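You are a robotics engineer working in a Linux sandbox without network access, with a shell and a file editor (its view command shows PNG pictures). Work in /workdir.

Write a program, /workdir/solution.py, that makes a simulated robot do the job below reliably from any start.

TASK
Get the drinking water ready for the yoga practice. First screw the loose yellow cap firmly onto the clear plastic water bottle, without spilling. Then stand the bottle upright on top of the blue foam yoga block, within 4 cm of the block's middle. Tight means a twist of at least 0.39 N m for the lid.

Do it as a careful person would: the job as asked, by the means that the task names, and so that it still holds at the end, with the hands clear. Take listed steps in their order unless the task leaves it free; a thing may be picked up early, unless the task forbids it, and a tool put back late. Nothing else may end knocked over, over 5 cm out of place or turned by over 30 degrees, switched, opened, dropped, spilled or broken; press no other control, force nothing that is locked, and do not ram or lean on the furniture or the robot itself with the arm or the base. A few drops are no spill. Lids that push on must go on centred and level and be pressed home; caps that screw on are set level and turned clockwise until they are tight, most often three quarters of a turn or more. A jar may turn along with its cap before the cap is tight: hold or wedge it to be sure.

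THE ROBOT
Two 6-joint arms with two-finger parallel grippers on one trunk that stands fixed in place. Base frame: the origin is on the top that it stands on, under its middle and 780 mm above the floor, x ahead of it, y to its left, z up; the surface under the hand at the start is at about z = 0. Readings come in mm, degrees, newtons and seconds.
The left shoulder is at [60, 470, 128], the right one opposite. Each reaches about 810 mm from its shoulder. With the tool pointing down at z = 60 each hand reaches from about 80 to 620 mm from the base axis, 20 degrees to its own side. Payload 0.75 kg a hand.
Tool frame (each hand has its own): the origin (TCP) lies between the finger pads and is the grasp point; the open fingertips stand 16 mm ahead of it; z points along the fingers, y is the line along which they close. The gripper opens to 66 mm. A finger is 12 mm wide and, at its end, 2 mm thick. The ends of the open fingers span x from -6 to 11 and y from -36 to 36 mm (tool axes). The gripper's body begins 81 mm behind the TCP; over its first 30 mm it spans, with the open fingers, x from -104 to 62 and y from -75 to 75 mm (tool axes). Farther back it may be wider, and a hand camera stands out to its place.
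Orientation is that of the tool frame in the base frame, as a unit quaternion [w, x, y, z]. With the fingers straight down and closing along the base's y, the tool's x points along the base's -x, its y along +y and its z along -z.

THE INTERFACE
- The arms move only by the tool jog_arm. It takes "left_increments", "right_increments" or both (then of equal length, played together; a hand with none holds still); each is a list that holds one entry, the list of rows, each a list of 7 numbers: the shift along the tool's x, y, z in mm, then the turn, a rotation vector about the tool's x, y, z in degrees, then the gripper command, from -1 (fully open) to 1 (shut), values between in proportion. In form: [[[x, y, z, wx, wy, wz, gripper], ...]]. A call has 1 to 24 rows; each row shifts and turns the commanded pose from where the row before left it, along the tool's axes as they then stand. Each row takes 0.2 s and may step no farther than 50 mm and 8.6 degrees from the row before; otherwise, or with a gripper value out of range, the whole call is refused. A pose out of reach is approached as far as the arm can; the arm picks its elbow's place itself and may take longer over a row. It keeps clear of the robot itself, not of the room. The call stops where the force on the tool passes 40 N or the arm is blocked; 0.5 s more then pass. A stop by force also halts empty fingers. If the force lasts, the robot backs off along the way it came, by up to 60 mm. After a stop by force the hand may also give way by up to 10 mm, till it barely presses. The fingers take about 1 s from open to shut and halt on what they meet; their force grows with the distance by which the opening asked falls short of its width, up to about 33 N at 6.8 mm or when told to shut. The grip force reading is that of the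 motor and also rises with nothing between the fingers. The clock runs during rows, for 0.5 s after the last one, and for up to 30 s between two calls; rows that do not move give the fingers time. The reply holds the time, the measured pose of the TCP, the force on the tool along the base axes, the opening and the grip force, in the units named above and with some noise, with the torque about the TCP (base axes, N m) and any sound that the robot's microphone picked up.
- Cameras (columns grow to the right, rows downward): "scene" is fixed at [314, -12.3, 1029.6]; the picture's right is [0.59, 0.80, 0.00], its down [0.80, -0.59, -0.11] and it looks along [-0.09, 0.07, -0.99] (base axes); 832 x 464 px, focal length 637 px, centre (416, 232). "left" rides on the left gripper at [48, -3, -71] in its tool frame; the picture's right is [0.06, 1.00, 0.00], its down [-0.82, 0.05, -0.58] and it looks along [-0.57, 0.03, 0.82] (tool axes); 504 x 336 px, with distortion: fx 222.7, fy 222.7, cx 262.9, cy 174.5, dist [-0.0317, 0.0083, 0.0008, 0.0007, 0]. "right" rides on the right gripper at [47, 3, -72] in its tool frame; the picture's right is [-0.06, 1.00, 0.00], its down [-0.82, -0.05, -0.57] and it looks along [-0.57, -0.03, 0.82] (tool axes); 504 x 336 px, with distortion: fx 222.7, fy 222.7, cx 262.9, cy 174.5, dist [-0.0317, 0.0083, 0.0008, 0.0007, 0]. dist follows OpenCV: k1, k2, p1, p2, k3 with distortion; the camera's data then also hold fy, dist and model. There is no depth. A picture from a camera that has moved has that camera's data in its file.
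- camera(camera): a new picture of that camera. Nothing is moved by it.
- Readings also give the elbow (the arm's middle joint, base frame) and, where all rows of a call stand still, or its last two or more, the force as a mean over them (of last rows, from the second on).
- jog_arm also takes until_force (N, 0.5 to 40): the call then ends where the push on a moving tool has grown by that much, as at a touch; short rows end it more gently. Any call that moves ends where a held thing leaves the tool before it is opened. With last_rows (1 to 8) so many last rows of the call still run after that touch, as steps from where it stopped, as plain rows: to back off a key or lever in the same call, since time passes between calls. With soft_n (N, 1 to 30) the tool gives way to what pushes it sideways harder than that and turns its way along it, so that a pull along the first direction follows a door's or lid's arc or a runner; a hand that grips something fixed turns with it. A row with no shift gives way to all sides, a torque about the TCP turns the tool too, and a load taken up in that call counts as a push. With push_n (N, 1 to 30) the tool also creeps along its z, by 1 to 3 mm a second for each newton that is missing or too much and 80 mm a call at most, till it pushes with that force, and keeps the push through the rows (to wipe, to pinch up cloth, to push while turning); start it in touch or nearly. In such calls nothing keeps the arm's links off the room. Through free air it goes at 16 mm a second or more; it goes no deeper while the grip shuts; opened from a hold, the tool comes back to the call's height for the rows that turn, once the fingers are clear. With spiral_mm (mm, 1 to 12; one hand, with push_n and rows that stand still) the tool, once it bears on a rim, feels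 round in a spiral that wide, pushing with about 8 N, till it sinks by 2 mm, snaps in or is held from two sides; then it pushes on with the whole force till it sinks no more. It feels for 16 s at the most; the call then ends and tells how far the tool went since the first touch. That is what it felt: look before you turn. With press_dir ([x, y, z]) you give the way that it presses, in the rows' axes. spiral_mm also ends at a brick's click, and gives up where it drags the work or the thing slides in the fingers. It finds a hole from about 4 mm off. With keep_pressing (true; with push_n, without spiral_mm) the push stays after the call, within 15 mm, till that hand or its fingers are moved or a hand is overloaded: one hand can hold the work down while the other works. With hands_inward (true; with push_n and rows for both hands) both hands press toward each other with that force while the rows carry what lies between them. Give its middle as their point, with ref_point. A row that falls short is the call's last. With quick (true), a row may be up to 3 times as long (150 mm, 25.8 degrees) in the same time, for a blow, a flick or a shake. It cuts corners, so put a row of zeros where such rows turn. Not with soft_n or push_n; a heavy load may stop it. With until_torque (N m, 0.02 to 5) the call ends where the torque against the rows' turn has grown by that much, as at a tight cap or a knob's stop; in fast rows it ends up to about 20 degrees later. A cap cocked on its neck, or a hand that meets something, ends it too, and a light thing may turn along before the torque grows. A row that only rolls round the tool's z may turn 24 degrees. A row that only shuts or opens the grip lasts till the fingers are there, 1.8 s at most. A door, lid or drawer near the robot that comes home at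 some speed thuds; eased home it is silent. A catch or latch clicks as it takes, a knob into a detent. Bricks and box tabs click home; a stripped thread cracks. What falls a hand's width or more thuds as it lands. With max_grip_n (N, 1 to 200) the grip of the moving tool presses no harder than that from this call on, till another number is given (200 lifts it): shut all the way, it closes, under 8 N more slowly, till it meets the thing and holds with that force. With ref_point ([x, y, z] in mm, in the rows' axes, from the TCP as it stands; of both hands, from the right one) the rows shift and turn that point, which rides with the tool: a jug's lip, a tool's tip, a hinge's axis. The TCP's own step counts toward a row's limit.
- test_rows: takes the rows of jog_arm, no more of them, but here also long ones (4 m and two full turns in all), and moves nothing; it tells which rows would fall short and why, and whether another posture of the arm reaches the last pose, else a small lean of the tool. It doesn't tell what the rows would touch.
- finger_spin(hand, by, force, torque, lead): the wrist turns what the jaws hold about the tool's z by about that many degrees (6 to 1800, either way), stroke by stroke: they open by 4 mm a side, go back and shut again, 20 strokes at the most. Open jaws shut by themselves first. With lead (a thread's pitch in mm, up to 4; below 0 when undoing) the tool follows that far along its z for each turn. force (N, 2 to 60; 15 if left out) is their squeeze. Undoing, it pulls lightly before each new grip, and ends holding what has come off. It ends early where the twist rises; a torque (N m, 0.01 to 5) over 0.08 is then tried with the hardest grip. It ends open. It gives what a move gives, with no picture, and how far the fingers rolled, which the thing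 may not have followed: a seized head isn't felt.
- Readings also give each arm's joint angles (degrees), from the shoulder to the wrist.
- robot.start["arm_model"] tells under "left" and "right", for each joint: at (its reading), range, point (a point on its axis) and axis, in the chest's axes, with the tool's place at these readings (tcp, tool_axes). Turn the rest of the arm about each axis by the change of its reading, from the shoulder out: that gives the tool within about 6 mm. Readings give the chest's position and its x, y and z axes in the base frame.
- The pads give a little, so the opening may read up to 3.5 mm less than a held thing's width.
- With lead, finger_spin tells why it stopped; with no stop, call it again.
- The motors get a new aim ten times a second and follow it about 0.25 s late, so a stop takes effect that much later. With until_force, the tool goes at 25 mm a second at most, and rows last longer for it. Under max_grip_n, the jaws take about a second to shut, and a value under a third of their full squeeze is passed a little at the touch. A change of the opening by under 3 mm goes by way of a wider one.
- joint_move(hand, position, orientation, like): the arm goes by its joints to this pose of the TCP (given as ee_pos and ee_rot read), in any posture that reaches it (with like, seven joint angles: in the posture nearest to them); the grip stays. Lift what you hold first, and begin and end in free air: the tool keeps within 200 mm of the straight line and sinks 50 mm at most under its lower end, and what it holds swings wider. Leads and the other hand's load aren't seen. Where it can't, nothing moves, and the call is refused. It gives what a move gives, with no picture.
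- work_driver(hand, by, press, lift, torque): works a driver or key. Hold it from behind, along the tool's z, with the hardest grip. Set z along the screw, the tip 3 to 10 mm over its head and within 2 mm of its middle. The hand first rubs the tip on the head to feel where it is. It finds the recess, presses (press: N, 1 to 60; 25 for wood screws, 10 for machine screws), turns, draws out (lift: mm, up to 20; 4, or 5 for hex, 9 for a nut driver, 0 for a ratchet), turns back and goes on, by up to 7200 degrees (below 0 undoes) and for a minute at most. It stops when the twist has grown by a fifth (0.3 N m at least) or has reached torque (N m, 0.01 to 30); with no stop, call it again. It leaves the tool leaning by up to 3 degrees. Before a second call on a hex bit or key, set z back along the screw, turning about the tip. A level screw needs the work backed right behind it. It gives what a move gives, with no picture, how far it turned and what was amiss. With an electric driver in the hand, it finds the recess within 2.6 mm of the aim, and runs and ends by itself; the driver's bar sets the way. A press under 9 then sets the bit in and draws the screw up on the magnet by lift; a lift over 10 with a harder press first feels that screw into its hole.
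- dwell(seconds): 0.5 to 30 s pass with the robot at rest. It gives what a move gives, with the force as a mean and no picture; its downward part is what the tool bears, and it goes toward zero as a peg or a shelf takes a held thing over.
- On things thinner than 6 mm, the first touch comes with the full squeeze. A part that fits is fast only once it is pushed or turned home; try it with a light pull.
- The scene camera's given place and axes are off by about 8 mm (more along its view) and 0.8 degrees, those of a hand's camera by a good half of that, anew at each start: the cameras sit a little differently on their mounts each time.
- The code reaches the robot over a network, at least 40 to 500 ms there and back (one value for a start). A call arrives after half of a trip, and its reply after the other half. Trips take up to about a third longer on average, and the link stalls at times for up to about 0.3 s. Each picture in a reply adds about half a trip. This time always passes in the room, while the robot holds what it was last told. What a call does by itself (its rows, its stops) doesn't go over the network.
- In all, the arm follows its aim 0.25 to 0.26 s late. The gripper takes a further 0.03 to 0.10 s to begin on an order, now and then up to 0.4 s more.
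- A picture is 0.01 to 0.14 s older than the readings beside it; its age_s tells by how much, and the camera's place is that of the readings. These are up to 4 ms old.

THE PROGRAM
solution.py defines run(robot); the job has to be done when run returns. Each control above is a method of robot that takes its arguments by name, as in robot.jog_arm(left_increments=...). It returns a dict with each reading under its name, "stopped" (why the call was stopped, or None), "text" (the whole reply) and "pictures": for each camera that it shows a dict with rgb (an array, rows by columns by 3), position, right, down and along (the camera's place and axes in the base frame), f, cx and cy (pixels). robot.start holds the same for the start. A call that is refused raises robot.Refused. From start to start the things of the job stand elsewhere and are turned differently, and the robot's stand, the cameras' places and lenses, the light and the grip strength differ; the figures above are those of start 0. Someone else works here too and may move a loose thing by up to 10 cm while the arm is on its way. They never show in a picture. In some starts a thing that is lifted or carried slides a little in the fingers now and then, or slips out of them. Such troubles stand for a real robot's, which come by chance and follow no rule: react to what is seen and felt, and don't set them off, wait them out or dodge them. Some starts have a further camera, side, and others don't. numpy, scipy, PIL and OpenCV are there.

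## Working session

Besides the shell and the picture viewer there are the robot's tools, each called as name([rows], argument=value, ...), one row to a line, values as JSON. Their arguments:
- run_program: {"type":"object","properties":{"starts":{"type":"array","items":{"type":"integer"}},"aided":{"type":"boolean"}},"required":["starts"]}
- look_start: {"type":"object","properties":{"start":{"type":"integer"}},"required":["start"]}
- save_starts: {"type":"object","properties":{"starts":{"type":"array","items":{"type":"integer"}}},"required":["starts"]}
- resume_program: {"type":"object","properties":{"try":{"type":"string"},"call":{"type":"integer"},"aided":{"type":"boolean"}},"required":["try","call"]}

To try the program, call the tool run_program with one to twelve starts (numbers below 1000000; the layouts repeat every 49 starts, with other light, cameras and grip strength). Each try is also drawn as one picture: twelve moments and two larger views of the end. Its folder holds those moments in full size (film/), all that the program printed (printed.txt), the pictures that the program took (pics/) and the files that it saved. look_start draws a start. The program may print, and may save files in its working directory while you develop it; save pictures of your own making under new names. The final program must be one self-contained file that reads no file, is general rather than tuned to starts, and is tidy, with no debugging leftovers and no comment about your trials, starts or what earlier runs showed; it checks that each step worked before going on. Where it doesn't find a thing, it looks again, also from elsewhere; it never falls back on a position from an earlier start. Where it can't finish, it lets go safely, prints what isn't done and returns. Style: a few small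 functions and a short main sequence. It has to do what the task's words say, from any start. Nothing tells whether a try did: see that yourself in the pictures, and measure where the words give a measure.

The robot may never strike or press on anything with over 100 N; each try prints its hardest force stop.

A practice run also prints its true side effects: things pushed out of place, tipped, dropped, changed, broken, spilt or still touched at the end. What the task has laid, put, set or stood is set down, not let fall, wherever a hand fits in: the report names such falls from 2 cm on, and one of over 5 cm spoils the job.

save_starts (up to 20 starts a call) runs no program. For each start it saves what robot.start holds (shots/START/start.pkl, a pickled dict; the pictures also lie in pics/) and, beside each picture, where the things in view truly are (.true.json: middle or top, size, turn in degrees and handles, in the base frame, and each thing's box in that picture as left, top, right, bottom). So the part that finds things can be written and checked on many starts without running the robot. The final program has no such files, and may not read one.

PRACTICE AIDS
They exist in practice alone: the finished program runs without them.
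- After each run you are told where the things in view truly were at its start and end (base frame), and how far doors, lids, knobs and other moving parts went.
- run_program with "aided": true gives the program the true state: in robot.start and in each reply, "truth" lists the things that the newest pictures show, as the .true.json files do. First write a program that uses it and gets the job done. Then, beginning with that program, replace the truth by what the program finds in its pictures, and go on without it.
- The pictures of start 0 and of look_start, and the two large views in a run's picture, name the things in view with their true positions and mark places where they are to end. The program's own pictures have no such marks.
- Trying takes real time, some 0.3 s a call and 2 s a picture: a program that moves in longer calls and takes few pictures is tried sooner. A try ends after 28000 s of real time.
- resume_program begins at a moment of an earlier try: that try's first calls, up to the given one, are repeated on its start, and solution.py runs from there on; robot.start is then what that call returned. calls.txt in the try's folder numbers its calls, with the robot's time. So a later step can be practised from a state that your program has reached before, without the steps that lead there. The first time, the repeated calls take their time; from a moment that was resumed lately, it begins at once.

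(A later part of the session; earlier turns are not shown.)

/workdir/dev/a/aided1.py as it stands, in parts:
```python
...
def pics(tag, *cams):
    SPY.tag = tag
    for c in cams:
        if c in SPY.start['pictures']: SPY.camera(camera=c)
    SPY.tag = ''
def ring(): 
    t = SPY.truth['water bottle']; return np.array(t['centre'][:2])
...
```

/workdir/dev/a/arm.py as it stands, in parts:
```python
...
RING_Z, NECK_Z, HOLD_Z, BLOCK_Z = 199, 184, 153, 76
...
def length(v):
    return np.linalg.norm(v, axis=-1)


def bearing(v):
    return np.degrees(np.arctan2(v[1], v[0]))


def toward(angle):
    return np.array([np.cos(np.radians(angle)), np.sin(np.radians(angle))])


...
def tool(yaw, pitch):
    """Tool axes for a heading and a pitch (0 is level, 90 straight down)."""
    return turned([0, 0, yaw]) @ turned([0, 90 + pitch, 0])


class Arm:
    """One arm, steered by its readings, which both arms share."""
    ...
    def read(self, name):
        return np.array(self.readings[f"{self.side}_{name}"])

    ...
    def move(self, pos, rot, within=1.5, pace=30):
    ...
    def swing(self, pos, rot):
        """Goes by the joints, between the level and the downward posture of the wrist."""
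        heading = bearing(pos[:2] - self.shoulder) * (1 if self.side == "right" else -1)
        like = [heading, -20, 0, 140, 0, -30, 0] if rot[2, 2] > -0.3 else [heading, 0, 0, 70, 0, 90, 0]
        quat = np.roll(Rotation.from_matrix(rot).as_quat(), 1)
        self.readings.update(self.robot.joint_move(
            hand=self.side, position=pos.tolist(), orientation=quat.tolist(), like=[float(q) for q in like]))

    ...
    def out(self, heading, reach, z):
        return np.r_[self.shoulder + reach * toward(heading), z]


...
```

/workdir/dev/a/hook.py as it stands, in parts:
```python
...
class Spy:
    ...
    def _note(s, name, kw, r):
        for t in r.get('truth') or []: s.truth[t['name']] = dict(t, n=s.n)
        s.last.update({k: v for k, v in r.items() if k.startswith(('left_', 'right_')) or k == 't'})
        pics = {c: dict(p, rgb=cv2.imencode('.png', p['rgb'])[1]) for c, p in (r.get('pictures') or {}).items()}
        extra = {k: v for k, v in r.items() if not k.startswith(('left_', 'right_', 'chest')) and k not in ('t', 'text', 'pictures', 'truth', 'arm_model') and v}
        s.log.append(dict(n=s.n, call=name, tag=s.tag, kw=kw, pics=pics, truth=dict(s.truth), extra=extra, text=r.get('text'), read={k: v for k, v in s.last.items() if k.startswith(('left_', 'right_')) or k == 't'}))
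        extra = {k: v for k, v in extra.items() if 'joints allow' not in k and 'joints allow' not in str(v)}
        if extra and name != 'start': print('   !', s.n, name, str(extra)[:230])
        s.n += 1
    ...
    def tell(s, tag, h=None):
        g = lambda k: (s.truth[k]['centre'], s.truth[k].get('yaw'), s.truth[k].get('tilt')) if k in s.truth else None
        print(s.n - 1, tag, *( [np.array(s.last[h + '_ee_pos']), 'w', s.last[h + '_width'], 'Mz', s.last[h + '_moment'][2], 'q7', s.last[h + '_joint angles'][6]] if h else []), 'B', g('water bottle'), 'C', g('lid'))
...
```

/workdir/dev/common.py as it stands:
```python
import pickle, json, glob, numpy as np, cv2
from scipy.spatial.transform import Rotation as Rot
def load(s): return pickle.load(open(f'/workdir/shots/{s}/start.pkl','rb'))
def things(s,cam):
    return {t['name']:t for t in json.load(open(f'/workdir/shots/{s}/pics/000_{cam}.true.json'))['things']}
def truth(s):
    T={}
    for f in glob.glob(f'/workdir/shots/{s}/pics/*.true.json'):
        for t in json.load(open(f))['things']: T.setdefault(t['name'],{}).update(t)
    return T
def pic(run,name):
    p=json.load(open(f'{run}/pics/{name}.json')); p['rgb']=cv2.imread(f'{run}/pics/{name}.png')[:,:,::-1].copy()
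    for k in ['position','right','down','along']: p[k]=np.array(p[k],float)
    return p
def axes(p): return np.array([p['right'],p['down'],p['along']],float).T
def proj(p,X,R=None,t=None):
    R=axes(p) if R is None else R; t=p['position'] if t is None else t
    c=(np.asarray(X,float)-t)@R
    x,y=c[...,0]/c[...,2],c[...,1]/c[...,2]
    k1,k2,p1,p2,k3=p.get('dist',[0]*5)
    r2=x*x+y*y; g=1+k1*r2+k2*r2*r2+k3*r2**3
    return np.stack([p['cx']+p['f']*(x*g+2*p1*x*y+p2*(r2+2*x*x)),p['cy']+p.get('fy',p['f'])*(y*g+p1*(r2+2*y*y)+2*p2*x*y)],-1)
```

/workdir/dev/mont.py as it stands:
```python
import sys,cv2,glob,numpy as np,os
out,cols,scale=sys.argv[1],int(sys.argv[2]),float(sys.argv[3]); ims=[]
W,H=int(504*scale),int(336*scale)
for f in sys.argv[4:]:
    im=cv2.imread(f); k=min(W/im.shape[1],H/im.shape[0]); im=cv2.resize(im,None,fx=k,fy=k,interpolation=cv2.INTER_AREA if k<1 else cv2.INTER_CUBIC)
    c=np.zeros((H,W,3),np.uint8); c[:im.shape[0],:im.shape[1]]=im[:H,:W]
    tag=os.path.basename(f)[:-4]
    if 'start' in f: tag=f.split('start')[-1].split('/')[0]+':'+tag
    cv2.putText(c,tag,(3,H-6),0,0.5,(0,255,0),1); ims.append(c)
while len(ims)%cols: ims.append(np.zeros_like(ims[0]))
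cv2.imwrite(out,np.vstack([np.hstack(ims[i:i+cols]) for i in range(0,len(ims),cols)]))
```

View /workdir/runs/013_start1/film.png

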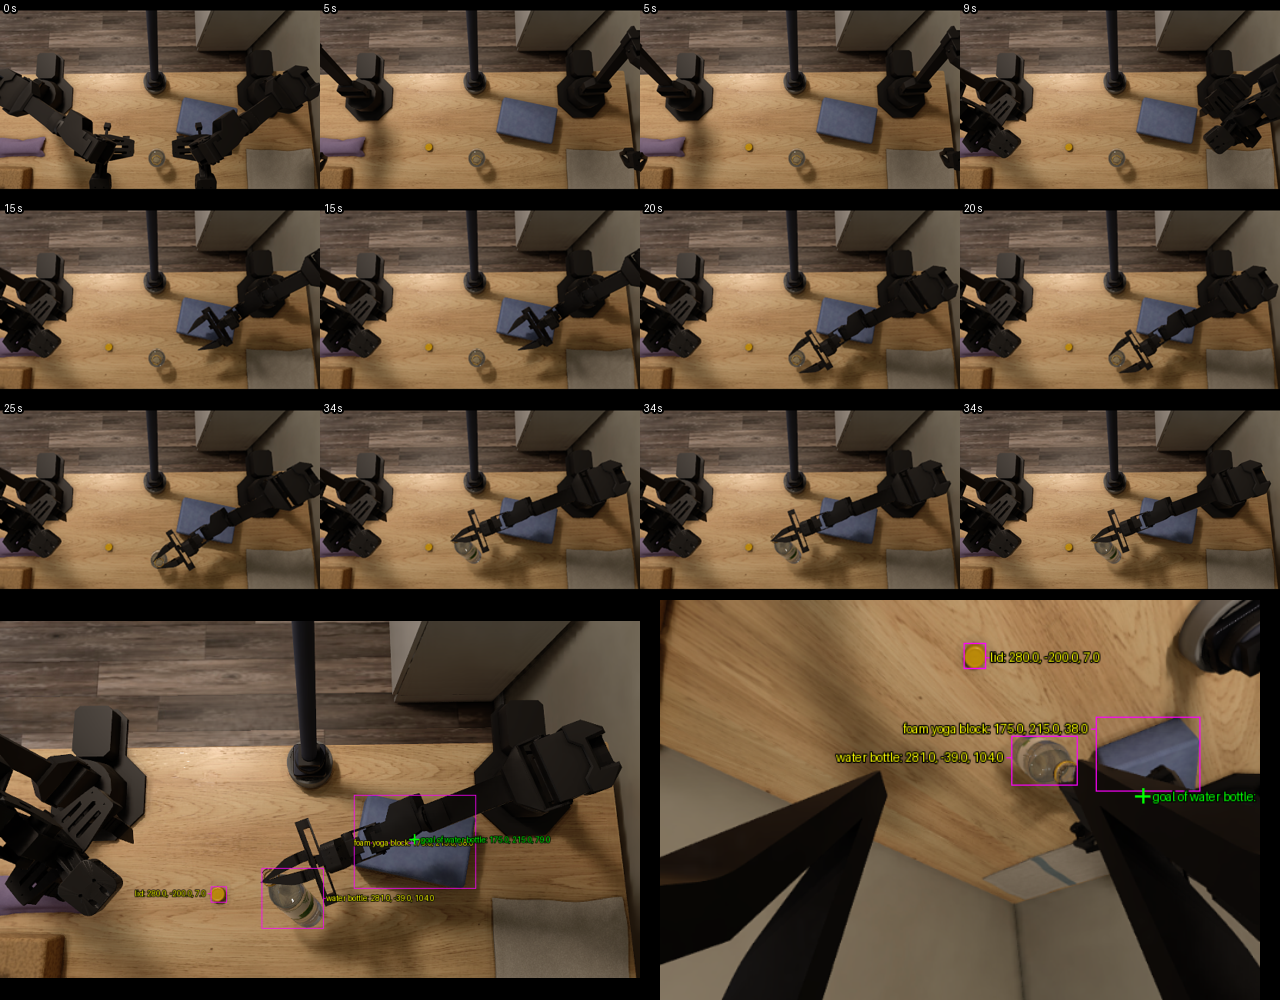

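```bash
cd /workdir/dev; cat > dump.py <<'EOF'
import sys,pickle,numpy as np,glob
np.set_printoptions(precision=1,suppress=True,linewidth=250)
run=glob.glob(f'/workdir/runs/{sys.argv[1]}*')[0]; L=pickle.load(open(run+'/log.pkl','rb')); h=sys.argv[2]; a,b=int(sys.argv[3]),int(sys.argv[4])
for e in L[a:b+1]:
    r=e['read']; kw={k:(v if 'incr' not in k else (len(v[0]),np.round(v[0][0],1).tolist())) for k,v in e['kw'].items()}
    if e['call']=='camera': print(e['n'],'camera',e['kw']['camera'],e['tag'],[(k[:3],t['centre'],t.get('tilt')) for k,t in e['truth'].items() if t['n']==e['n'] and k in('lid','water bottle','foam yoga block')]); continue
    print(e['n'],r['t'],e['call'][:5],kw,'->',r[h+'_ee_pos'],'F',r[h+'_contact_force'],'Mz',r[h+'_moment'][2],'w',r[h+'_width'],r[h+'_finger_force'],e['extra'].get('stopped') or '')
EOF
python3 dump.py 013 left 10 31; python3 -c "
import pickle;print(pickle.load(open('/workdir/runs/013_start1/log.pkl','rb'))[-1]['text'])"
```

```text
10 13.5 joint {'hand': 'left', 'position': [220.8418441808434, 181.85090463354686, 200.0], 'orientation': [0.6097949507458917, 0.3579806112694032, 0.6097949507458916, -0.3579806112694033], 'like': [60.83019708436729, -20.0, 0.0, 140.0, 0.0, -30.0, 0.0]} -> [222.5, 180.1, 193.2] F [5.5, -8.7, -2.4] Mz 0.01 w 66.0 0.1 
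11 14.5 jog_a {'left_increments': (2, [4.0, -0.3, 24.6, 0.0, -0.7, 0.1, -1.0])} -> [242.4, 142.7, 187.6] F [-2.1, 9.1, 4.8] Mz -0.09 w 66.0 0.1 
12 15.3 jog_a {'left_increments': (1, [3.6, 0.2, 6.7, 0.3, 0.2, -0.2, -1.0])} -> [245.6, 135.0, 184.5] F [-6.6, 7.4, 5.5] Mz 0.11 w 66.0 0.1 
13 camera left back150 [('wat', [319.0, 6.0, 107.0], 0), ('foa', [175.0, 215.0, 38.0], 0), ('lid', [280.0, -200.0, 7.0], 0)]
14 16.6 jog_a {'left_increments': (3, [0.3, 0.6, 26.1, -0.1, 0.1, -0.1, -1.0])} -> [285.4, 68.7, 186.3] F [-6.0, 8.0, 1.9] Mz 0.03 w 66.0 0.0 
15 camera left back70 [('wat', [319.0, 6.0, 107.0], 0), ('foa', [175.0, 215.0, 38.0], 0), ('lid', [280.0, -200.0, 7.0], 0)]
16 18.9 jog_a {'left_increments': (8, [0.3, -0.2, 8.9, 0.0, 0.0, 0.0, -1.0])} -> [319.6, 5.1, 181.1] F [-5.7, 10.4, 1.7] Mz -0.02 w 66.0 0.0 
17 19.8 jog_a {'left_increments': (1, [-2.9, -0.1, -1.1, 0.3, 0.1, 0.0, -1.0])} -> [318.3, 4.0, 177.4] F [-3.1, 3.2, -1.9] Mz 0.02 w 66.0 0.0 
18 20.6 jog_a {'left_increments': (1, [-6.6, 1.5, -1.5, -0.3, -1.0, 0.3, -1.0])} -> [319.5, 4.2, 177.4] F [2.2, -0.2, -4.9] Mz -0.05 w 66.0 0.1 
19 21.4 jog_a {'left_increments': (1, [-6.6, 0.5, -1.9, -0.1, -1.1, -0.2, -1.0])} -> [319.6, 4.8, 181.5] F [4.3, -11.3, -7.0] Mz 0.08 w 66.0 0.0 
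20 22.2 jog_a {'left_increments': (1, [-2.5, 0.1, -1.4, -0.0, -0.3, -0.0, -1.0])} -> [319.8, 6.2, 185.2] F [5.6, -11.9, -5.0] Mz 0.09 w 66.0 0.0 
21 camera left neck [('wat', [319.0, 6.0, 107.0], 0), ('foa', [175.0, 215.0, 38.0], 0), ('lid', [280.0, -200.0, 7.0], 0)]
22 23.9 jog_a {'left_increments': (2, [0.0, 0.0, 0.0, 0.0, 0.0, 0.0, 1.0])} -> [318.6, 6.4, 188.0] F [4.2, -10.3, 0.8] Mz 0.11 w 28.1 32.9 
23 25.3 jog_a {'left_increments': (4, [-5.0, 0.0, 0.2, -0.1, 0.2, 0.1, 1.0])} -> [319.0, 8.2, 193.3] F [-0.5, -2.0, -13.0] Mz 0.01 w 23.9 33.0 
24 26.4 jog_a {'left_increments': (3, [-4.9, -0.3, 0.5, 0.1, -0.6, -0.1, 1.0])} -> [319.8, 6.2, 203.7] F [1.9, -1.9, -14.2] Mz -0.05 w 23.9 33.0 
25 27.2 jog_a {'left_increments': (1, [-4.3, -0.8, -0.3, 0.2, -0.6, -0.4, 1.0])} -> [319.4, 7.0, 215.4] F [1.5, 0.0, -8.8] Mz -0.03 w 24.2 0.3 
26 28.2 jog_a {'left_increments': (2, [3.7, -0.4, 0.3, 0.1, 0.3, -0.0, 1.0])} -> [317.2, 6.0, 219.6] F [-0.7, -0.5, -4.3] Mz 0.07 w 23.7 33.1 
27 29.2 jog_a {'left_increments': (2, [5.8, 0.8, 0.3, -0.1, 0.8, 0.2, 1.0])} -> [318.3, 6.3, 217.4] F [-2.0, 3.9, 1.0] Mz -0.05 w 23.7 33.1 
28 30.2 jog_a {'left_increments': (2, [4.7, 0.2, 0.2, -0.0, 0.6, 0.1, 1.0])} -> [318.2, 6.0, 217.3] F [-4.7, 7.1, 7.5] Mz 0.08 w 23.7 32.8 
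29 camera left lifted [('wat', [325.0, 6.0, 108.0], 3), ('foa', [175.0, 215.0, 38.0], 0), ('lid', [280.0, -200.0, 7.0], 0)]
30 33.8 jog_a {'left_increments': (11, [0.9, -9.6, 2.6, 1.0, 0.1, -0.0, 1.0])} -> [238.0, -72.3, 211.8] F [-0.5, -0.7, 0.9] Mz 0.02 w 0.2 23.3 stopped in row 11 (left hand): the held thing left the tool; the commanded pose is now the measured one
t: 33.8
left_ee_pos: [238.0, -72.3, 211.8]
left_ee_rot: [0.576, 0.413, 0.569, -0.417]
left_contact_force: [-0.5, -0.7, 0.9]
left_moment: [0.34, 0.13, 0.02]
left_width: 0.2
left_finger_force: 23.3
left_joint angles: [71.8, 15.9, 0.0, 113.6, -0.1, -40.1, -0.1]
left_elbow: [105.7, 338.1, 398.3]
right_ee_pos: [216.4, -265.9, 380.9]
right_ee_rot: [0.122, -0.434, 0.891, 0.055]
right_contact_force: [0.2, -1.3, -0.7]
right_moment: [0.2, -0.04, 0.02]
right_width: 66.0
right_finger_force: 0.0
right_joint angles: [53.2, -22.2, 0.0, 83.3, -0.9, 103.6, 0.9]
right_elbow: [25.2, -516.7, 429.5]
left joints allow a turn about the tool's z of: [170.0, -170.0]
chest position: [0.1, 0.0, 127.9]
chest axes: [[1.0, 0.0, 0.0], [0.0, 1.0, 0.0], [0.0, 0.0, 1.0]]
stopped in row 11 (left hand): the held thing left the tool; the commanded pose is now the measured one
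```

```bash
cd /workdir/dev; python3 mont.py m.png 2 1.5 ../runs/013_start1/pics/021_left.png ../runs/013_start1/pics/029_left.png ../runs/009_start8/pics/045_left.png ../runs/009_start8/pics/061_left.png
```

```text
[ WARN:0@0.022] global loadsave.cpp:275 findDecoder imread_('../runs/013_start1/pics/021_left.png'): can't open/read file: check file path/integrity
Traceback (most recent call last):
  File "/workdir/dev/mont.py", line 5, in <module>
    im=cv2.imread(f); k=min(W/im.shape[1],H/im.shape[0]); im=cv2.resize(im,None,fx=k,fy=k,interpolation=cv2.INTER_AREA if k<1 else cv2.INTER_CUBIC)
                              ^^^^^^^^
AttributeError: 'NoneType' object has no attribute 'shape'
```

View /workdir/dev/m.png

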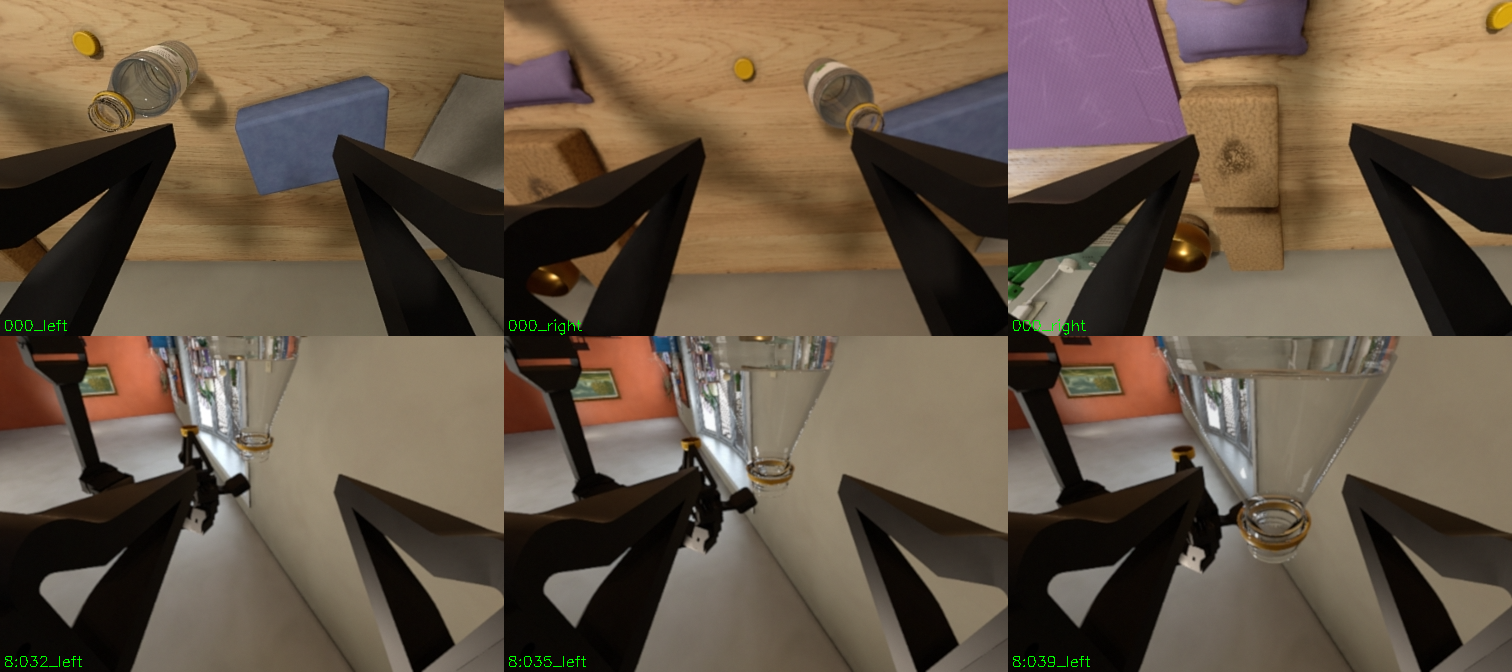

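```bash
cd /workdir/dev; cat >> common.py <<'EOF'
def log(run): return pickle.load(open(glob.glob(f'/workdir/runs/{run}*')[0]+'/log.pkl','rb'))
def dec(p): return dict(p,rgb=cv2.imdecode(p['rgb'],1))
def grid(ims,cols,scale=1,out='/workdir/dev/m.png',size=(504,336)):
    W,H=int(size[0]*scale),int(size[1]*scale); o=[]
    for im,tag in ims:
        if im.ndim==2: im=np.repeat(np.clip(im,0,255).astype(np.uint8)[...,None],3,2)
        k=min(W/im.shape[1],H/im.shape[0]); im=cv2.resize(im[:,:,::-1],None,fx=k,fy=k,interpolation=cv2.INTER_AREA if k<1 else cv2.INTER_CUBIC)
        c=np.zeros((H,W,3),np.uint8); c[:im.shape[0],:im.shape[1]]=im[:H,:W]; cv2.putText(c,str(tag),(3,H-6),0,0.5,(0,255,0),1); o.append(c)
    while len(o)%cols: o.append(np.zeros_like(o[0]))
    cv2.imwrite(out,np.vstack([np.hstack(o[i:i+cols]) for i in range(0,len(o),cols)]))
EOF
cat > show.py <<'EOF'
import sys
from common import *
ims=[]
for a in sys.argv[3:]:
    run,ns=a.split(':'); L=log(run)
    for n in ns.split(','):
        for e in ([L[int(n)]] if n.lstrip('-').isdigit() else [e for e in L if e['tag']==n]):
            ims+=[(dec(p)['rgb'],f"{run}:{e['n']} {c} {e['tag']}") for c,p in e['pics'].items()]
grid(ims,int(sys.argv[1]),float(sys.argv[2]))
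EOF
python3 - <<'EOF'
from common import *
L=log('013'); ims=[(dec(L[n]['pics']['left'])['rgb'],n) for n in (21,29)]+[(pic('../runs/009_start8',n)['rgb'],n) for n in('045_left','061_left')]
grid(ims,2,1.5)
EOF
```

```text
(no output)
```

View /workdir/dev/m.png

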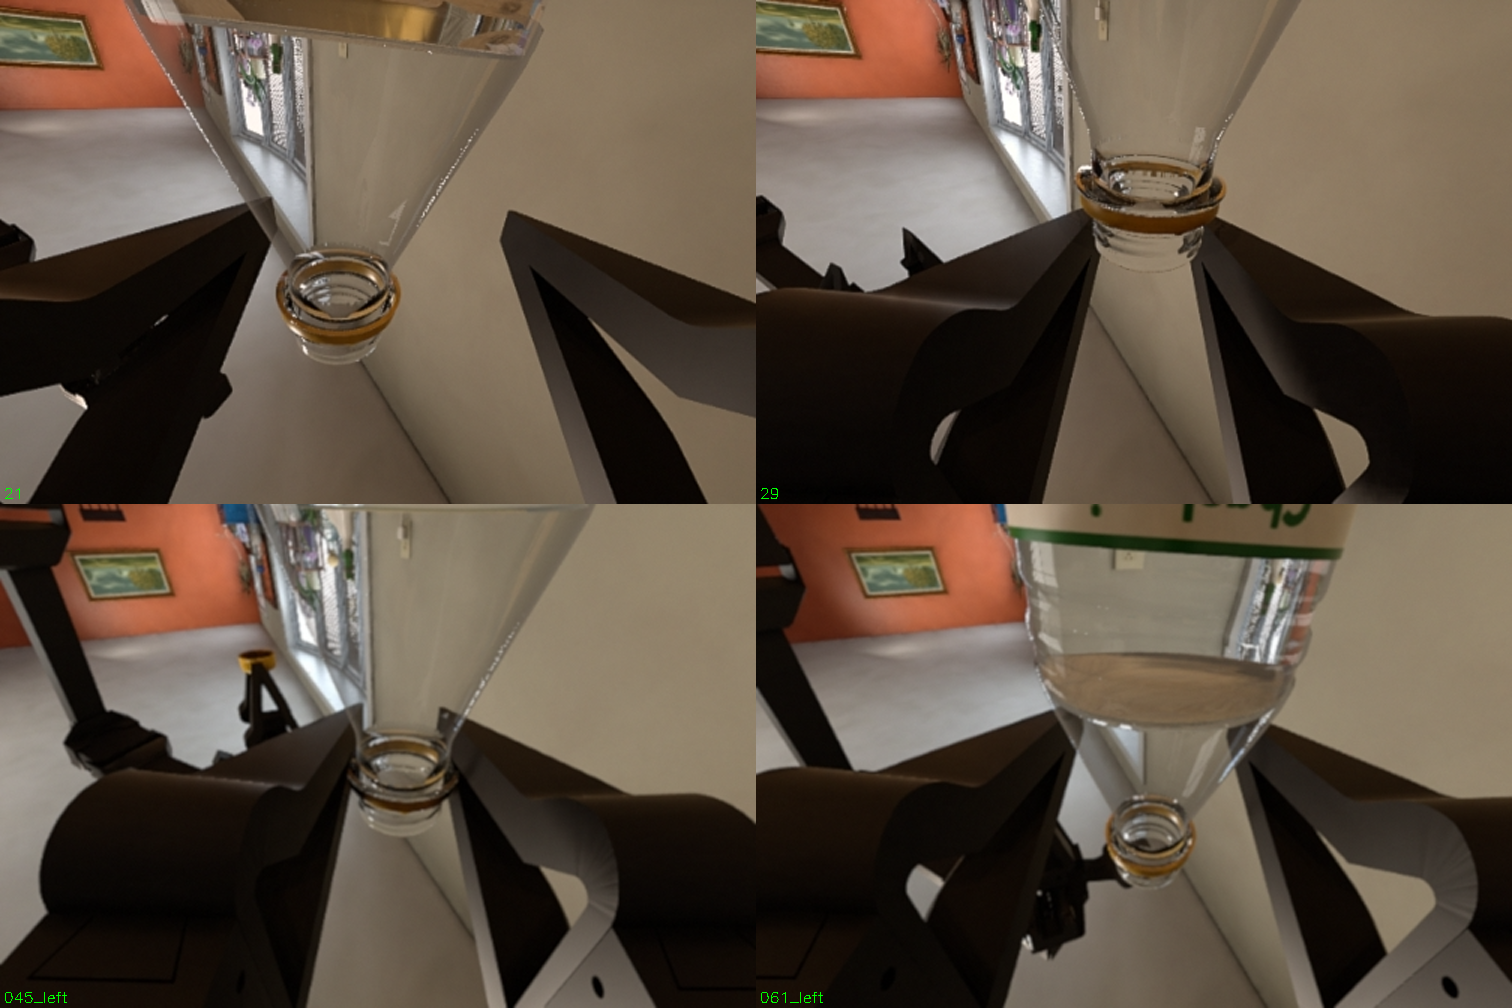

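```bash
cd /workdir/dev/a && python3 - <<'EOF'
s=open('aided1.py').read()
head=s.split("def run(robot):")[0]
open('aided2.py','w').write(head+'''def run(robot):
    readings = dict(robot.start)
    left, right = Arm(robot, 'left', readings), Arm(robot, 'right', readings)
    for arm, h in ((left, -52), (right, 52)): arm.move(arm.out(h, 260, 380), tool(h, 75), within=15, pace=45)
    pics('lookout', 'scene', 'side', 'left', 'right')
    xy = ring(); h = bearing(xy - left.shoulder)
    left.swing(left.out(h, 330, 200), tool(h, 0)); pics('level', 'left')
    for back in (150, 70, 0):
        for _ in range(2):
            xy = ring(); h = bearing(xy - left.shoulder)
            left.move(np.r_[xy - back * toward(h), NECK_Z], tool(h, 0), within=3); pics(f'back{back}', 'left')
            if length(ring() - xy) < 10: break
            SPY.tell(f'MOVED{back}', 'left')
''')
EOF
cat arm.py aided2.py hook.py > ../../solution.py
```

```text
(no output)
```

run_program(starts=[0,1,2,3,4,5,6,7,8,9,10,11], aided=true)

```text
start 0: the program ran to its end; ended at 18 s after 16 calls; force stops 0; side effects: none; picture: runs/014_start0/film.png
truly, at the start (base frame, mm): water bottle middle [303.0, -24.0, 107.0], turned 123.0 degrees; foam yoga block middle [409.0, 196.0, 38.0], turned -73.0 degrees; lid middle [280.0, -150.0, 7.0], turned -90.0 degrees
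truly, at the end (base frame, mm): water bottle middle [303.0, -24.0, 107.0], turned 123.0 degrees; foam yoga block middle [409.0, 196.0, 38.0], turned -73.0 degrees; lid middle [280.0, -150.0, 7.0], turned -90.0 degrees

start 1: the program ran to its end; ended at 13 s after 14 calls; force stops 0; side effects: none; picture: runs/014_start1/film.png
truly, at the start (base frame, mm): water bottle middle [319.0, 6.0, 107.0], turned -167.0 degrees; foam yoga block middle [175.0, 215.0, 38.0], turned 77.0 degrees; lid middle [280.0, -200.0, 7.0], turned -90.0 degrees
truly, at the end (base frame, mm): water bottle middle [319.0, 6.0, 107.0], turned -167.0 degrees; foam yoga block middle [175.0, 215.0, 38.0], turned 77.0 degrees; lid middle [280.0, -200.0, 7.0], turned -90.0 degrees

start 2: the program ran to its end; ended at 17 s after 17 calls; force stops 0; side effects: none; picture: runs/014_start2/film.png
truly, at the start (base frame, mm): water bottle middle [307.0, -80.0, 107.0], turned 121.0 degrees; foam yoga block middle [249.0, 262.0, 38.0], turned 104.0 degrees; lid middle [230.0, -150.0, 7.0], turned -90.0 degrees
truly, at the end (base frame, mm): water bottle middle [307.0, -80.0, 107.0], turned 121.0 degrees; foam yoga block middle [249.0, 262.0, 38.0], turned 104.0 degrees; lid middle [230.0, -150.0, 7.0], turned -90.0 degrees
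14 MOVED0 [305.4 -79.5 185.6] w 66.0 Mz 0.02 q7 0.1 B ([312.0, -96.0, 109.0], 121.0, 9) C ([230.0, -150.0, 7.0], -90.0, 0)
17 MOVED0 [313.5 -97.7 183.7] w 66.0 Mz 0.06 q7 -0.3 B ([307.0, -80.0, 107.0], 121.0, 0) C ([230.0, -150.0, 7.0], -90.0, 0)

start 3: the program ran to its end; ended at 20 s after 16 calls; force stops 0; side effects: none; picture: runs/014_start3/film.png
truly, at the start (base frame, mm): water bottle middle [224.0, -5.0, 107.0], turned -99.0 degrees; foam yoga block middle [270.0, 208.0, 38.0], turned -149.0 degrees; lid middle [280.0, -200.0, 7.0], turned -90.0 degrees; left prop table drawer middle [322.0, 88.0, -117.0], slid to 0.0 (shut 0.0, open 705.0)
truly, at the end (base frame, mm): water bottle middle [224.0, -5.0, 107.0], turned -99.0 degrees; foam yoga block middle [270.0, 208.0, 38.0], turned -149.0 degrees; lid middle [280.0, -200.0, 7.0], turned -90.0 degrees; left prop table drawer middle [322.0, 88.0, -117.0], slid to 0.0 (shut 0.0, open 705.0)
truly, parts that move: left prop table drawer slides from 0 (shut) to 705 (open) mm: 0 at the start, 0 to 0 on the way, 0 at the end

start 4: the program ran to its end; ended at 16 s after 14 calls; force stops 0; side effects: none; picture: runs/014_start4/film.png
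truly, at the start (base frame, mm): water bottle middle [228.0, 7.0, 107.0], turned 178.0 degrees; foam yoga block middle [173.0, 187.0, 38.0], turned -9.0 degrees; lid middle [230.0, -200.0, 7.0], turned -90.0 degrees
truly, at the end (base frame, mm): water bottle middle [228.0, 7.0, 107.0], turned 178.0 degrees; foam yoga block middle [173.0, 187.0, 38.0], turned -9.0 degrees; lid middle [230.0, -200.0, 7.0], turned -90.0 degrees

start 5: the program ran to its end; ended at 15 s after 15 calls; force stops 0; side effects: none; picture: runs/014_start5/film.png
truly, at the start (base frame, mm): water bottle middle [398.0, 22.0, 107.0], turned -88.0 degrees; foam yoga block middle [345.0, 334.0, 38.0], turned 0.0 degrees; flaxseed eye pillow middle [276.0, -525.0, 12.0]; cork yoga block middle [470.0, -550.0, 38.0], turned -2.0 degrees; lid middle [280.0, -150.0, 7.0], turned -90.0 degrees
truly, at the end (base frame, mm): water bottle middle [398.0, 22.0, 107.0], turned -88.0 degrees; foam yoga block middle [345.0, 334.0, 38.0], turned 0.0 degrees; lid middle [280.0, -150.0, 7.0], turned -90.0 degrees

start 6: the program ran to its end; ended at 18 s after 17 calls; force stops 0; side effects: water bottle is still touched; picture: runs/014_start6/film.png
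truly, at the start (base frame, mm): water bottle middle [326.0, 3.0, 107.0], turned 174.0 degrees; foam yoga block middle [243.0, 270.0, 38.0], turned -175.0 degrees; lid middle [280.0, -200.0, 7.0], turned -90.0 degrees
truly, at the end (base frame, mm): water bottle middle [329.0, 3.0, 107.0], turned 174.0 degrees; foam yoga block middle [243.0, 270.0, 38.0], turned -175.0 degrees; lid middle [280.0, -200.0, 7.0], turned -90.0 degrees
15 MOVED0 [325.8   3.5 185.3] w 66.0 Mz 0.1 q7 0.7 B ([334.0, -6.0, 108.0], 175.0, 6) C ([280.0, -200.0, 7.0], -90.0, 0)

start 7: the program ran to its end; ended at 22 s after 19 calls; force stops 0; side effects: water bottle tipped; spilled 217 ml or g; something was spilt; picture: runs/014_start7/film.png
truly, at the start (base frame, mm): water bottle middle [282.0, -18.0, 107.0], turned 75.0 degrees; foam yoga block middle [334.0, 179.0, 38.0], turned -112.0 degrees; lid middle [280.0, -150.0, 7.0], turned -90.0 degrees
truly, at the end (base frame, mm): water bottle middle [337.0, -145.0, 31.0], turned 23.0 degrees; foam yoga block middle [334.0, 179.0, 38.0], turned -112.0 degrees; lid middle [280.0, -150.0, 7.0], turned -90.0 degrees
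14 MOVED0 [282.1 -18.8 184.4] w 66.1 Mz 0.02 q7 -0.2 B ([289.0, -40.0, 109.0], 74.0, 12) C ([280.0, -150.0, 7.0], -90.0, 0)
19 MOVED0 [289.5 -41.7 183.4] w 66.1 Mz -0.01 q7 0.2 B ([337.0, -145.0, 31.0], 23.0, 90) C ([280.0, -150.0, 7.0], -90.0, 0)

start 8: the program ran to its end; ended at 17 s after 16 calls; force stops 0; side effects: none; picture: runs/014_start8/film.png
truly, at the start (base frame, mm): water bottle middle [269.0, -6.0, 107.0], turned -155.0 degrees; foam yoga block middle [177.0, 223.0, 38.0], turned 171.0 degrees; lid middle [280.0, -150.0, 7.0], turned -90.0 degrees
truly, at the end (base frame, mm): water bottle middle [269.0, -6.0, 107.0], turned -155.0 degrees; foam yoga block middle [177.0, 223.0, 38.0], turned 171.0 degrees; lid middle [280.0, -150.0, 7.0], turned -90.0 degrees
   ! 1 jog_arm {'head pan, tilt': [32.8, 54.5]}
   ! 2 jog_arm {'head pan, tilt': [32.8, 54.5]}
   ! 7 joint_move {'head pan, tilt': [32.8, 54.5]}
   ! 9 jog_arm {'head pan, tilt': [32.8, 54.5]}
   ! 10 jog_arm {'head pan, tilt': [32.8, 54.5]}
   ! 12 jog_arm {'head pan, tilt': [32.8, 54.5]}
   ! 13 jog_arm {'head pan, tilt': [32.8, 54.5]}
   ! 15 jog_arm {'head pan, tilt': [32.8, 54.5]}

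start 9: the program ran to its end; ended at 16 s after 15 calls; force stops 0; side effects: water bottle is still touched; picture: runs/014_start9/film.png
truly, at the start (base frame, mm): water bottle middle [349.0, 117.0, 107.0], turned -50.0 degrees; foam yoga block middle [398.0, 272.0, 38.0], turned -4.0 degrees; flaxseed eye pillow middle [276.0, -525.0, 12.0]; cork yoga block middle [470.0, -550.0, 38.0], turned -2.0 degrees
truly, at the end (base frame, mm): water bottle middle [349.0, 117.0, 107.0], turned -50.0 degrees; foam yoga block middle [398.0, 272.0, 38.0], turned -4.0 degrees; lid middle [280.0, -150.0, 7.0], turned -90.0 degrees
   ! 1 jog_arm {'head pan, tilt': [16.9, 48.8]}
   ! 2 jog_arm {'head pan, tilt': [16.9, 48.8]}
   ! 7 joint_move {'head pan, tilt': [16.9, 48.8]}
   ! 9 jog_arm {'head pan, tilt': [16.9, 48.8]}
   ! 11 jog_arm {'head pan, tilt': [16.9, 48.8]}
   ! 12 jog_arm {'head pan, tilt': [16.9, 48.8]}
   ! 14 jog_arm {'head pan, tilt': [16.9, 48.8]}

start 10: the program ran to its end; ended at 17 s after 14 calls; force stops 0; side effects: none; picture: runs/014_start10/film.png
truly, at the start (base frame, mm): water bottle middle [433.0, 32.0, 107.0], turned 13.0 degrees; foam yoga block middle [224.0, 148.0, 38.0], turned 149.0 degrees; lid middle [280.0, -150.0, 7.0], turned -90.0 degrees
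truly, at the end (base frame, mm): water bottle middle [433.0, 32.0, 107.0], turned 13.0 degrees; foam yoga block middle [224.0, 148.0, 38.0], turned 149.0 degrees; lid middle [280.0, -150.0, 7.0], turned -90.0 degrees

start 11: the program ran to its end; ended at 18 s after 17 calls; force stops 0; side effects: water bottle is still touched; picture: runs/014_start11/film.png
truly, at the start (base frame, mm): water bottle middle [374.0, -52.0, 107.0], turned -5.0 degrees; foam yoga block middle [191.0, 95.0, 38.0], turned 165.0 degrees; lid middle [280.0, -200.0, 7.0], turned -90.0 degrees; hand towel middle [541.0, 520.0, 3.0]
truly, at the end (base frame, mm): water bottle middle [373.0, -52.0, 107.0], turned -4.0 degrees; foam yoga block middle [191.0, 95.0, 38.0], turned 165.0 degrees; lid middle [280.0, -200.0, 7.0], turned -90.0 degrees
```

run_program(starts=[13,15,17,19,20,21,22,25,32,33,37,38], aided=true)

```text
start 13: the program ran to its end; ended at 22 s after 16 calls; force stops 0; side effects: water bottle is still touched; picture: runs/015_start13/film.png
truly, at the start (base frame, mm): water bottle middle [411.0, -73.0, 107.0], turned 121.0 degrees; foam yoga block middle [159.0, 230.0, 38.0], turned 5.0 degrees; lid middle [230.0, -200.0, 7.0], turned -90.0 degrees
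truly, at the end (base frame, mm): water bottle middle [427.0, -94.0, 109.0], turned 120.0 degrees; foam yoga block middle [159.0, 230.0, 38.0], turned 5.0 degrees; lid middle [230.0, -200.0, 7.0], turned -90.0 degrees
   ! 1 jog_arm {'head pan, tilt': [31.2, 53.8]}
   ! 2 jog_arm {'head pan, tilt': [31.2, 53.8]}
   ! 6 joint_move {'head pan, tilt': [31.2, 53.8]}
   ! 8 jog_arm {'head pan, tilt': [31.2, 53.8]}
   ! 9 jog_arm {'head pan, tilt': [31.2, 53.8]}
   ! 11 jog_arm {'head pan, tilt': [31.2, 53.8]}
   ! 13 jog_arm {'head pan, tilt': [31.2, 53.8]}
14 MOVED0 [410.  -73.9 185.2] w 66.2 Mz -0.05 q7 -0.5 B ([421.0, -87.0, 109.0], 120.0, 9) C ([230.0, -200.0, 7.0], -90.0, 0)
   ! 15 jog_arm {'head pan, tilt': [31.2, 53.8]}

start 15: the program ran to its end; ended at 14 s after 14 calls; force stops 0; side effects: none; picture: runs/015_start15/film.png
truly, at the start (base frame, mm): water bottle middle [353.0, -55.0, 107.0], turned 96.0 degrees; foam yoga block middle [255.0, 156.0, 38.0], turned 50.0 degrees; lid middle [280.0, -200.0, 7.0], turned -90.0 degrees
truly, at the end (base frame, mm): water bottle middle [353.0, -55.0, 107.0], turned 96.0 degrees; foam yoga block middle [255.0, 156.0, 38.0], turned 50.0 degrees; lid middle [280.0, -200.0, 7.0], turned -90.0 degrees
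   ! 1 jog_arm {'head pan, tilt': [16.7, 52.3]}
   ! 2 jog_arm {'head pan, tilt': [16.7, 52.3]}
   ! 6 joint_move {'head pan, tilt': [16.7, 52.3]}
   ! 8 jog_arm {'head pan, tilt': [16.7, 52.3]}
   ! 9 jog_arm {'head pan, tilt': [16.7, 52.3]}
   ! 11 jog_arm {'head pan, tilt': [16.7, 52.3]}
   ! 13 jog_arm {'head pan, tilt': [16.7, 52.3]}

start 17: the program ran to its end; ended at 15 s after 14 calls; force stops 0; side effects: none; picture: runs/015_start17/film.png
truly, at the start (base frame, mm): water bottle middle [386.0, -212.0, 107.0], turned 35.0 degrees; foam yoga block middle [447.0, 173.0, 38.0], turned -6.0 degrees; lid middle [280.0, -200.0, 7.0], turned -90.0 degrees; hand towel middle [541.0, 520.0, 3.0]; flaxseed eye pillow middle [276.0, -575.0, 12.0]
truly, at the end (base frame, mm): water bottle middle [386.0, -212.0, 107.0], turned 35.0 degrees; foam yoga block middle [447.0, 173.0, 38.0], turned -6.0 degrees; lid middle [280.0, -200.0, 7.0], turned -90.0 degrees

start 19: the program ran to its end; ended at 14 s after 15 calls; force stops 0; side effects: none; picture: runs/015_start19/film.png
truly, at the start (base frame, mm): water bottle middle [270.0, -116.0, 107.0], turned -80.0 degrees; foam yoga block middle [273.0, 192.0, 38.0], turned 94.0 degrees; lid middle [280.0, -200.0, 7.0], turned -90.0 degrees; hand towel middle [541.0, 520.0, 3.0]
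truly, at the end (base frame, mm): water bottle middle [270.0, -116.0, 107.0], turned -80.0 degrees; foam yoga block middle [273.0, 192.0, 38.0], turned 94.0 degrees; lid middle [280.0, -200.0, 7.0], turned -90.0 degrees
   ! 1 jog_arm {'head pan, tilt': [21.6, 50.9]}
   ! 2 jog_arm {'head pan, tilt': [21.6, 50.9]}
   ! 7 joint_move {'head pan, tilt': [21.6, 50.9]}
   ! 9 jog_arm {'head pan, tilt': [21.6, 50.9]}
   ! 10 jog_arm {'head pan, tilt': [21.6, 50.9]}
   ! 12 jog_arm {'head pan, tilt': [21.6, 50.9]}
   ! 14 jog_arm {'head pan, tilt': [21.6, 50.9]}

start 20: the program ran to its end; ended at 18 s after 15 calls; force stops 0; side effects: none; picture: runs/015_start20/film.png
truly, at the start (base frame, mm): water bottle middle [163.0, -142.0, 107.0], turned -162.0 degrees; foam yoga block middle [359.0, 126.0, 38.0], turned 166.0 degrees; lid middle [230.0, -250.0, 7.0], turned -90.0 degrees; hand towel middle [491.0, 470.0, 3.0]; cork yoga block middle [420.0, -650.0, 38.0], turned -2.0 degrees; flaxseed eye pillow middle [226.0, -625.0, 12.0]
truly, at the end (base frame, mm): water bottle middle [163.0, -142.0, 107.0], turned -162.0 degrees; foam yoga block middle [359.0, 126.0, 38.0], turned 166.0 degrees; lid middle [230.0, -250.0, 7.0], turned -90.0 degrees
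   ! 1 jog_arm {'head pan, tilt': [-19.7, 59.9]}
   ! 2 jog_arm {'head pan, tilt': [-19.7, 59.9]}
   ! 7 joint_move {'head pan, tilt': [-19.7, 59.9]}
   ! 9 jog_arm {'head pan, tilt': [-19.7, 59.9]}
   ! 10 jog_arm {'head pan, tilt': [-19.7, 59.9]}
   ! 12 jog_arm {'head pan, tilt': [-19.7, 59.9]}
   ! 14 jog_arm {'head pan, tilt': [-19.7, 59.9]}

start 21: the program ran to its end; ended at 18 s after 17 calls; force stops 0; side effects: water bottle tipped; spilled 72 ml or g; something was spilt; picture: runs/015_start21/film.png
truly, at the start (base frame, mm): water bottle middle [187.0, -36.0, 107.0], turned -150.0 degrees; foam yoga block middle [346.0, 141.0, 38.0], turned 166.0 degrees; lid middle [230.0, -200.0, 7.0], turned -90.0 degrees; hand towel middle [491.0, 520.0, 3.0]
truly, at the end (base frame, mm): water bottle middle [234.0, -174.0, 41.0], turned -160.0 degrees; foam yoga block middle [346.0, 141.0, 38.0], turned 166.0 degrees; lid middle [234.0, -214.0, 7.0], turned -90.0 degrees
   ! 1 jog_arm {'head pan, tilt': [12.5, 66.2]}
   ! 2 jog_arm {'head pan, tilt': [12.5, 66.2]}
   ! 7 joint_move {'head pan, tilt': [12.5, 66.2]}
   ! 9 jog_arm {'head pan, tilt': [12.5, 66.2]}
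   ! 10 jog_arm {'head pan, tilt': [12.5, 66.2]}
   ! 12 jog_arm {'head pan, tilt': [12.5, 66.2]}
   ! 14 jog_arm {'head pan, tilt': [12.5, 66.2]}
15 MOVED0 [186.8 -37.  185.1] w 66.2 Mz 0.05 q7 0.1 B ([194.0, -58.0, 109.0], -150.0, 12) C ([230.0, -200.0, 7.0], -90.0, 0)
   ! 16 jog_arm {'head pan, tilt': [12.5, 66.2]}
17 MOVED0 [194.2 -57.9 182.5] w 66.2 Mz 0.08 q7 0.5 B ([227.0, -153.0, 55.0], -158.0, 76) C ([230.0, -200.0, 7.0], -90.0, 0)

start 22: the program ran to its end; ended at 13 s after 14 calls; force stops 0; side effects: none; picture: runs/015_start22/film.png
truly, at the start (base frame, mm): water bottle middle [169.0, -74.0, 107.0], turned 37.0 degrees; foam yoga block middle [285.0, 98.0, 38.0], turned -162.0 degrees; lid middle [230.0, -150.0, 7.0], turned -90.0 degrees; hand towel middle [491.0, 570.0, 3.0]; flaxseed eye pillow middle [226.0, -525.0, 12.0]; cork yoga block middle [420.0, -550.0, 38.0], turned -2.0 degrees
truly, at the end (base frame, mm): water bottle middle [169.0, -74.0, 107.0], turned 37.0 degrees; foam yoga block middle [285.0, 98.0, 38.0], turned -162.0 degrees; lid middle [230.0, -150.0, 7.0], turned -90.0 degrees

start 25: the program ran to its end; ended at 18 s after 15 calls; force stops 0; side effects: none; picture: runs/015_start25/film.png
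truly, at the start (base frame, mm): water bottle middle [453.0, -96.0, 107.0], turned 106.0 degrees; foam yoga block middle [248.0, 232.0, 38.0], turned 120.0 degrees; lid middle [280.0, -150.0, 7.0], turned -90.0 degrees
truly, at the end (base frame, mm): water bottle middle [453.0, -96.0, 107.0], turned 106.0 degrees; foam yoga block middle [248.0, 232.0, 38.0], turned 120.0 degrees; lid middle [280.0, -150.0, 7.0], turned -90.0 degrees

start 32: the program ran to its end; ended at 15 s after 17 calls; force stops 0; side effects: water bottle is still touched; picture: runs/015_start32/film.png
truly, at the start (base frame, mm): water bottle middle [409.0, -106.0, 107.0], turned -56.0 degrees; foam yoga block middle [217.0, 171.0, 38.0], turned 95.0 degrees; lid middle [280.0, -200.0, 7.0], turned -90.0 degrees; hand towel middle [541.0, 520.0, 3.0]
truly, at the end (base frame, mm): water bottle middle [409.0, -108.0, 107.0], turned -59.0 degrees; foam yoga block middle [217.0, 171.0, 38.0], turned 95.0 degrees; lid middle [280.0, -200.0, 7.0], turned -90.0 degrees
   ! 1 jog_arm {'head pan, tilt': [0.0, 51.9]}
   ! 2 jog_arm {'head pan, tilt': [0.0, 51.9]}
   ! 7 joint_move {'head pan, tilt': [0.0, 51.9]}
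   ! 9 jog_arm {'head pan, tilt': [0.0, 51.9]}
   ! 10 jog_arm {'head pan, tilt': [0.0, 51.9]}
   ! 12 jog_arm {'head pan, tilt': [0.0, 51.9]}
   ! 14 jog_arm {'head pan, tilt': [0.0, 51.9]}
15 MOVED0 [ 409.1 -104.9  185.7] w 65.9 Mz -0.08 q7 -0.1 B ([415.0, -120.0, 109.0], -57.0, 8) C ([280.0, -200.0, 7.0], -90.0, 0)
   ! 16 jog_arm {'head pan, tilt': [0.0, 51.9]}
17 MOVED0 [ 415.7 -119.2  183.8] w 65.9 Mz -0.06 q7 0.2 B ([409.0, -108.0, 107.0], -59.0, 1) C ([280.0, -200.0, 7.0], -90.0, 0)

start 33: the program ran to its end; ended at 15 s after 15 calls; force stops 0; side effects: none; picture: runs/015_start33/film.png
truly, at the start (base frame, mm): water bottle middle [380.0, 23.0, 107.0], turned -74.0 degrees; foam yoga block middle [111.0, 199.0, 38.0], turned 27.0 degrees; lid middle [230.0, -150.0, 7.0], turned -90.0 degrees
truly, at the end (base frame, mm): water bottle middle [380.0, 23.0, 107.0], turned -74.0 degrees; foam yoga block middle [111.0, 199.0, 38.0], turned 27.0 degrees; lid middle [230.0, -150.0, 7.0], turned -90.0 degrees
   ! 1 jog_arm {'head pan, tilt': [38.8, 68.2]}
   ! 2 jog_arm {'head pan, tilt': [38.8, 68.2]}
   ! 7 joint_move {'head pan, tilt': [38.8, 68.2]}
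   ! 9 jog_arm {'head pan, tilt': [38.8, 68.2]}
   ! 10 jog_arm {'head pan, tilt': [38.8, 68.2]}
   ! 12 jog_arm {'head pan, tilt': [38.8, 68.2]}
   ! 14 jog_arm {'head pan, tilt': [38.8, 68.2]}

start 37: the program ran to its end; ended at 21 s after 14 calls; force stops 0; side effects: none; picture: runs/015_start37/film.png
truly, at the start (base frame, mm): water bottle middle [477.0, -52.0, 107.0], turned -173.0 degrees; foam yoga block middle [199.0, 251.0, 38.0], turned -12.0 degrees; lid middle [280.0, -200.0, 7.0], turned -90.0 degrees
truly, at the end (base frame, mm): water bottle middle [477.0, -52.0, 107.0], turned -173.0 degrees; foam yoga block middle [199.0, 251.0, 38.0], turned -12.0 degrees; lid middle [280.0, -200.0, 7.0], turned -90.0 degrees

start 38: the program ran to its end; ended at 23 s after 22 calls; force stops 0; side effects: none; picture: runs/015_start38/film.png
truly, at the start (base frame, mm): water bottle middle [369.0, -266.0, 107.0], turned 135.0 degrees; foam yoga block middle [345.0, 32.0, 38.0], turned -137.0 degrees; lid middle [280.0, -250.0, 7.0], turned -90.0 degrees; hand towel middle [541.0, 470.0, 3.0]; flaxseed eye pillow middle [276.0, -625.0, 12.0]
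truly, at the end (base frame, mm): water bottle middle [369.0, -266.0, 107.0], turned 135.0 degrees; foam yoga block middle [345.0, 32.0, 38.0], turned -137.0 degrees; lid middle [280.0, -250.0, 7.0], turned -90.0 degrees; flaxseed eye pillow middle [276.0, -625.0, 12.0]; cork yoga block middle [470.0, -650.0, 38.0], turned -2.0 degrees
```

```bash
cd /workdir/dev; sed -i "s/if 'joints allow' not in k and/if 'joints allow' not in k and 'head pan' not in k and/" a/hook.py; python3 - <<'EOF'
from common import *
ims=[]
for run in sorted(glob.glob('../runs/01[45]_*'),key=lambda r:int(r.split('start')[1])):
    L=pickle.load(open(run+'/log.pkl','rb')); e=[e for e in L if e['tag']=='back70'][0]
    ims.append((dec(e['pics']['left'])['rgb'][0:200,120:420],run.split('start')[1]))
grid(ims,6,0.62)
EOF
```

```text
(no output)
```

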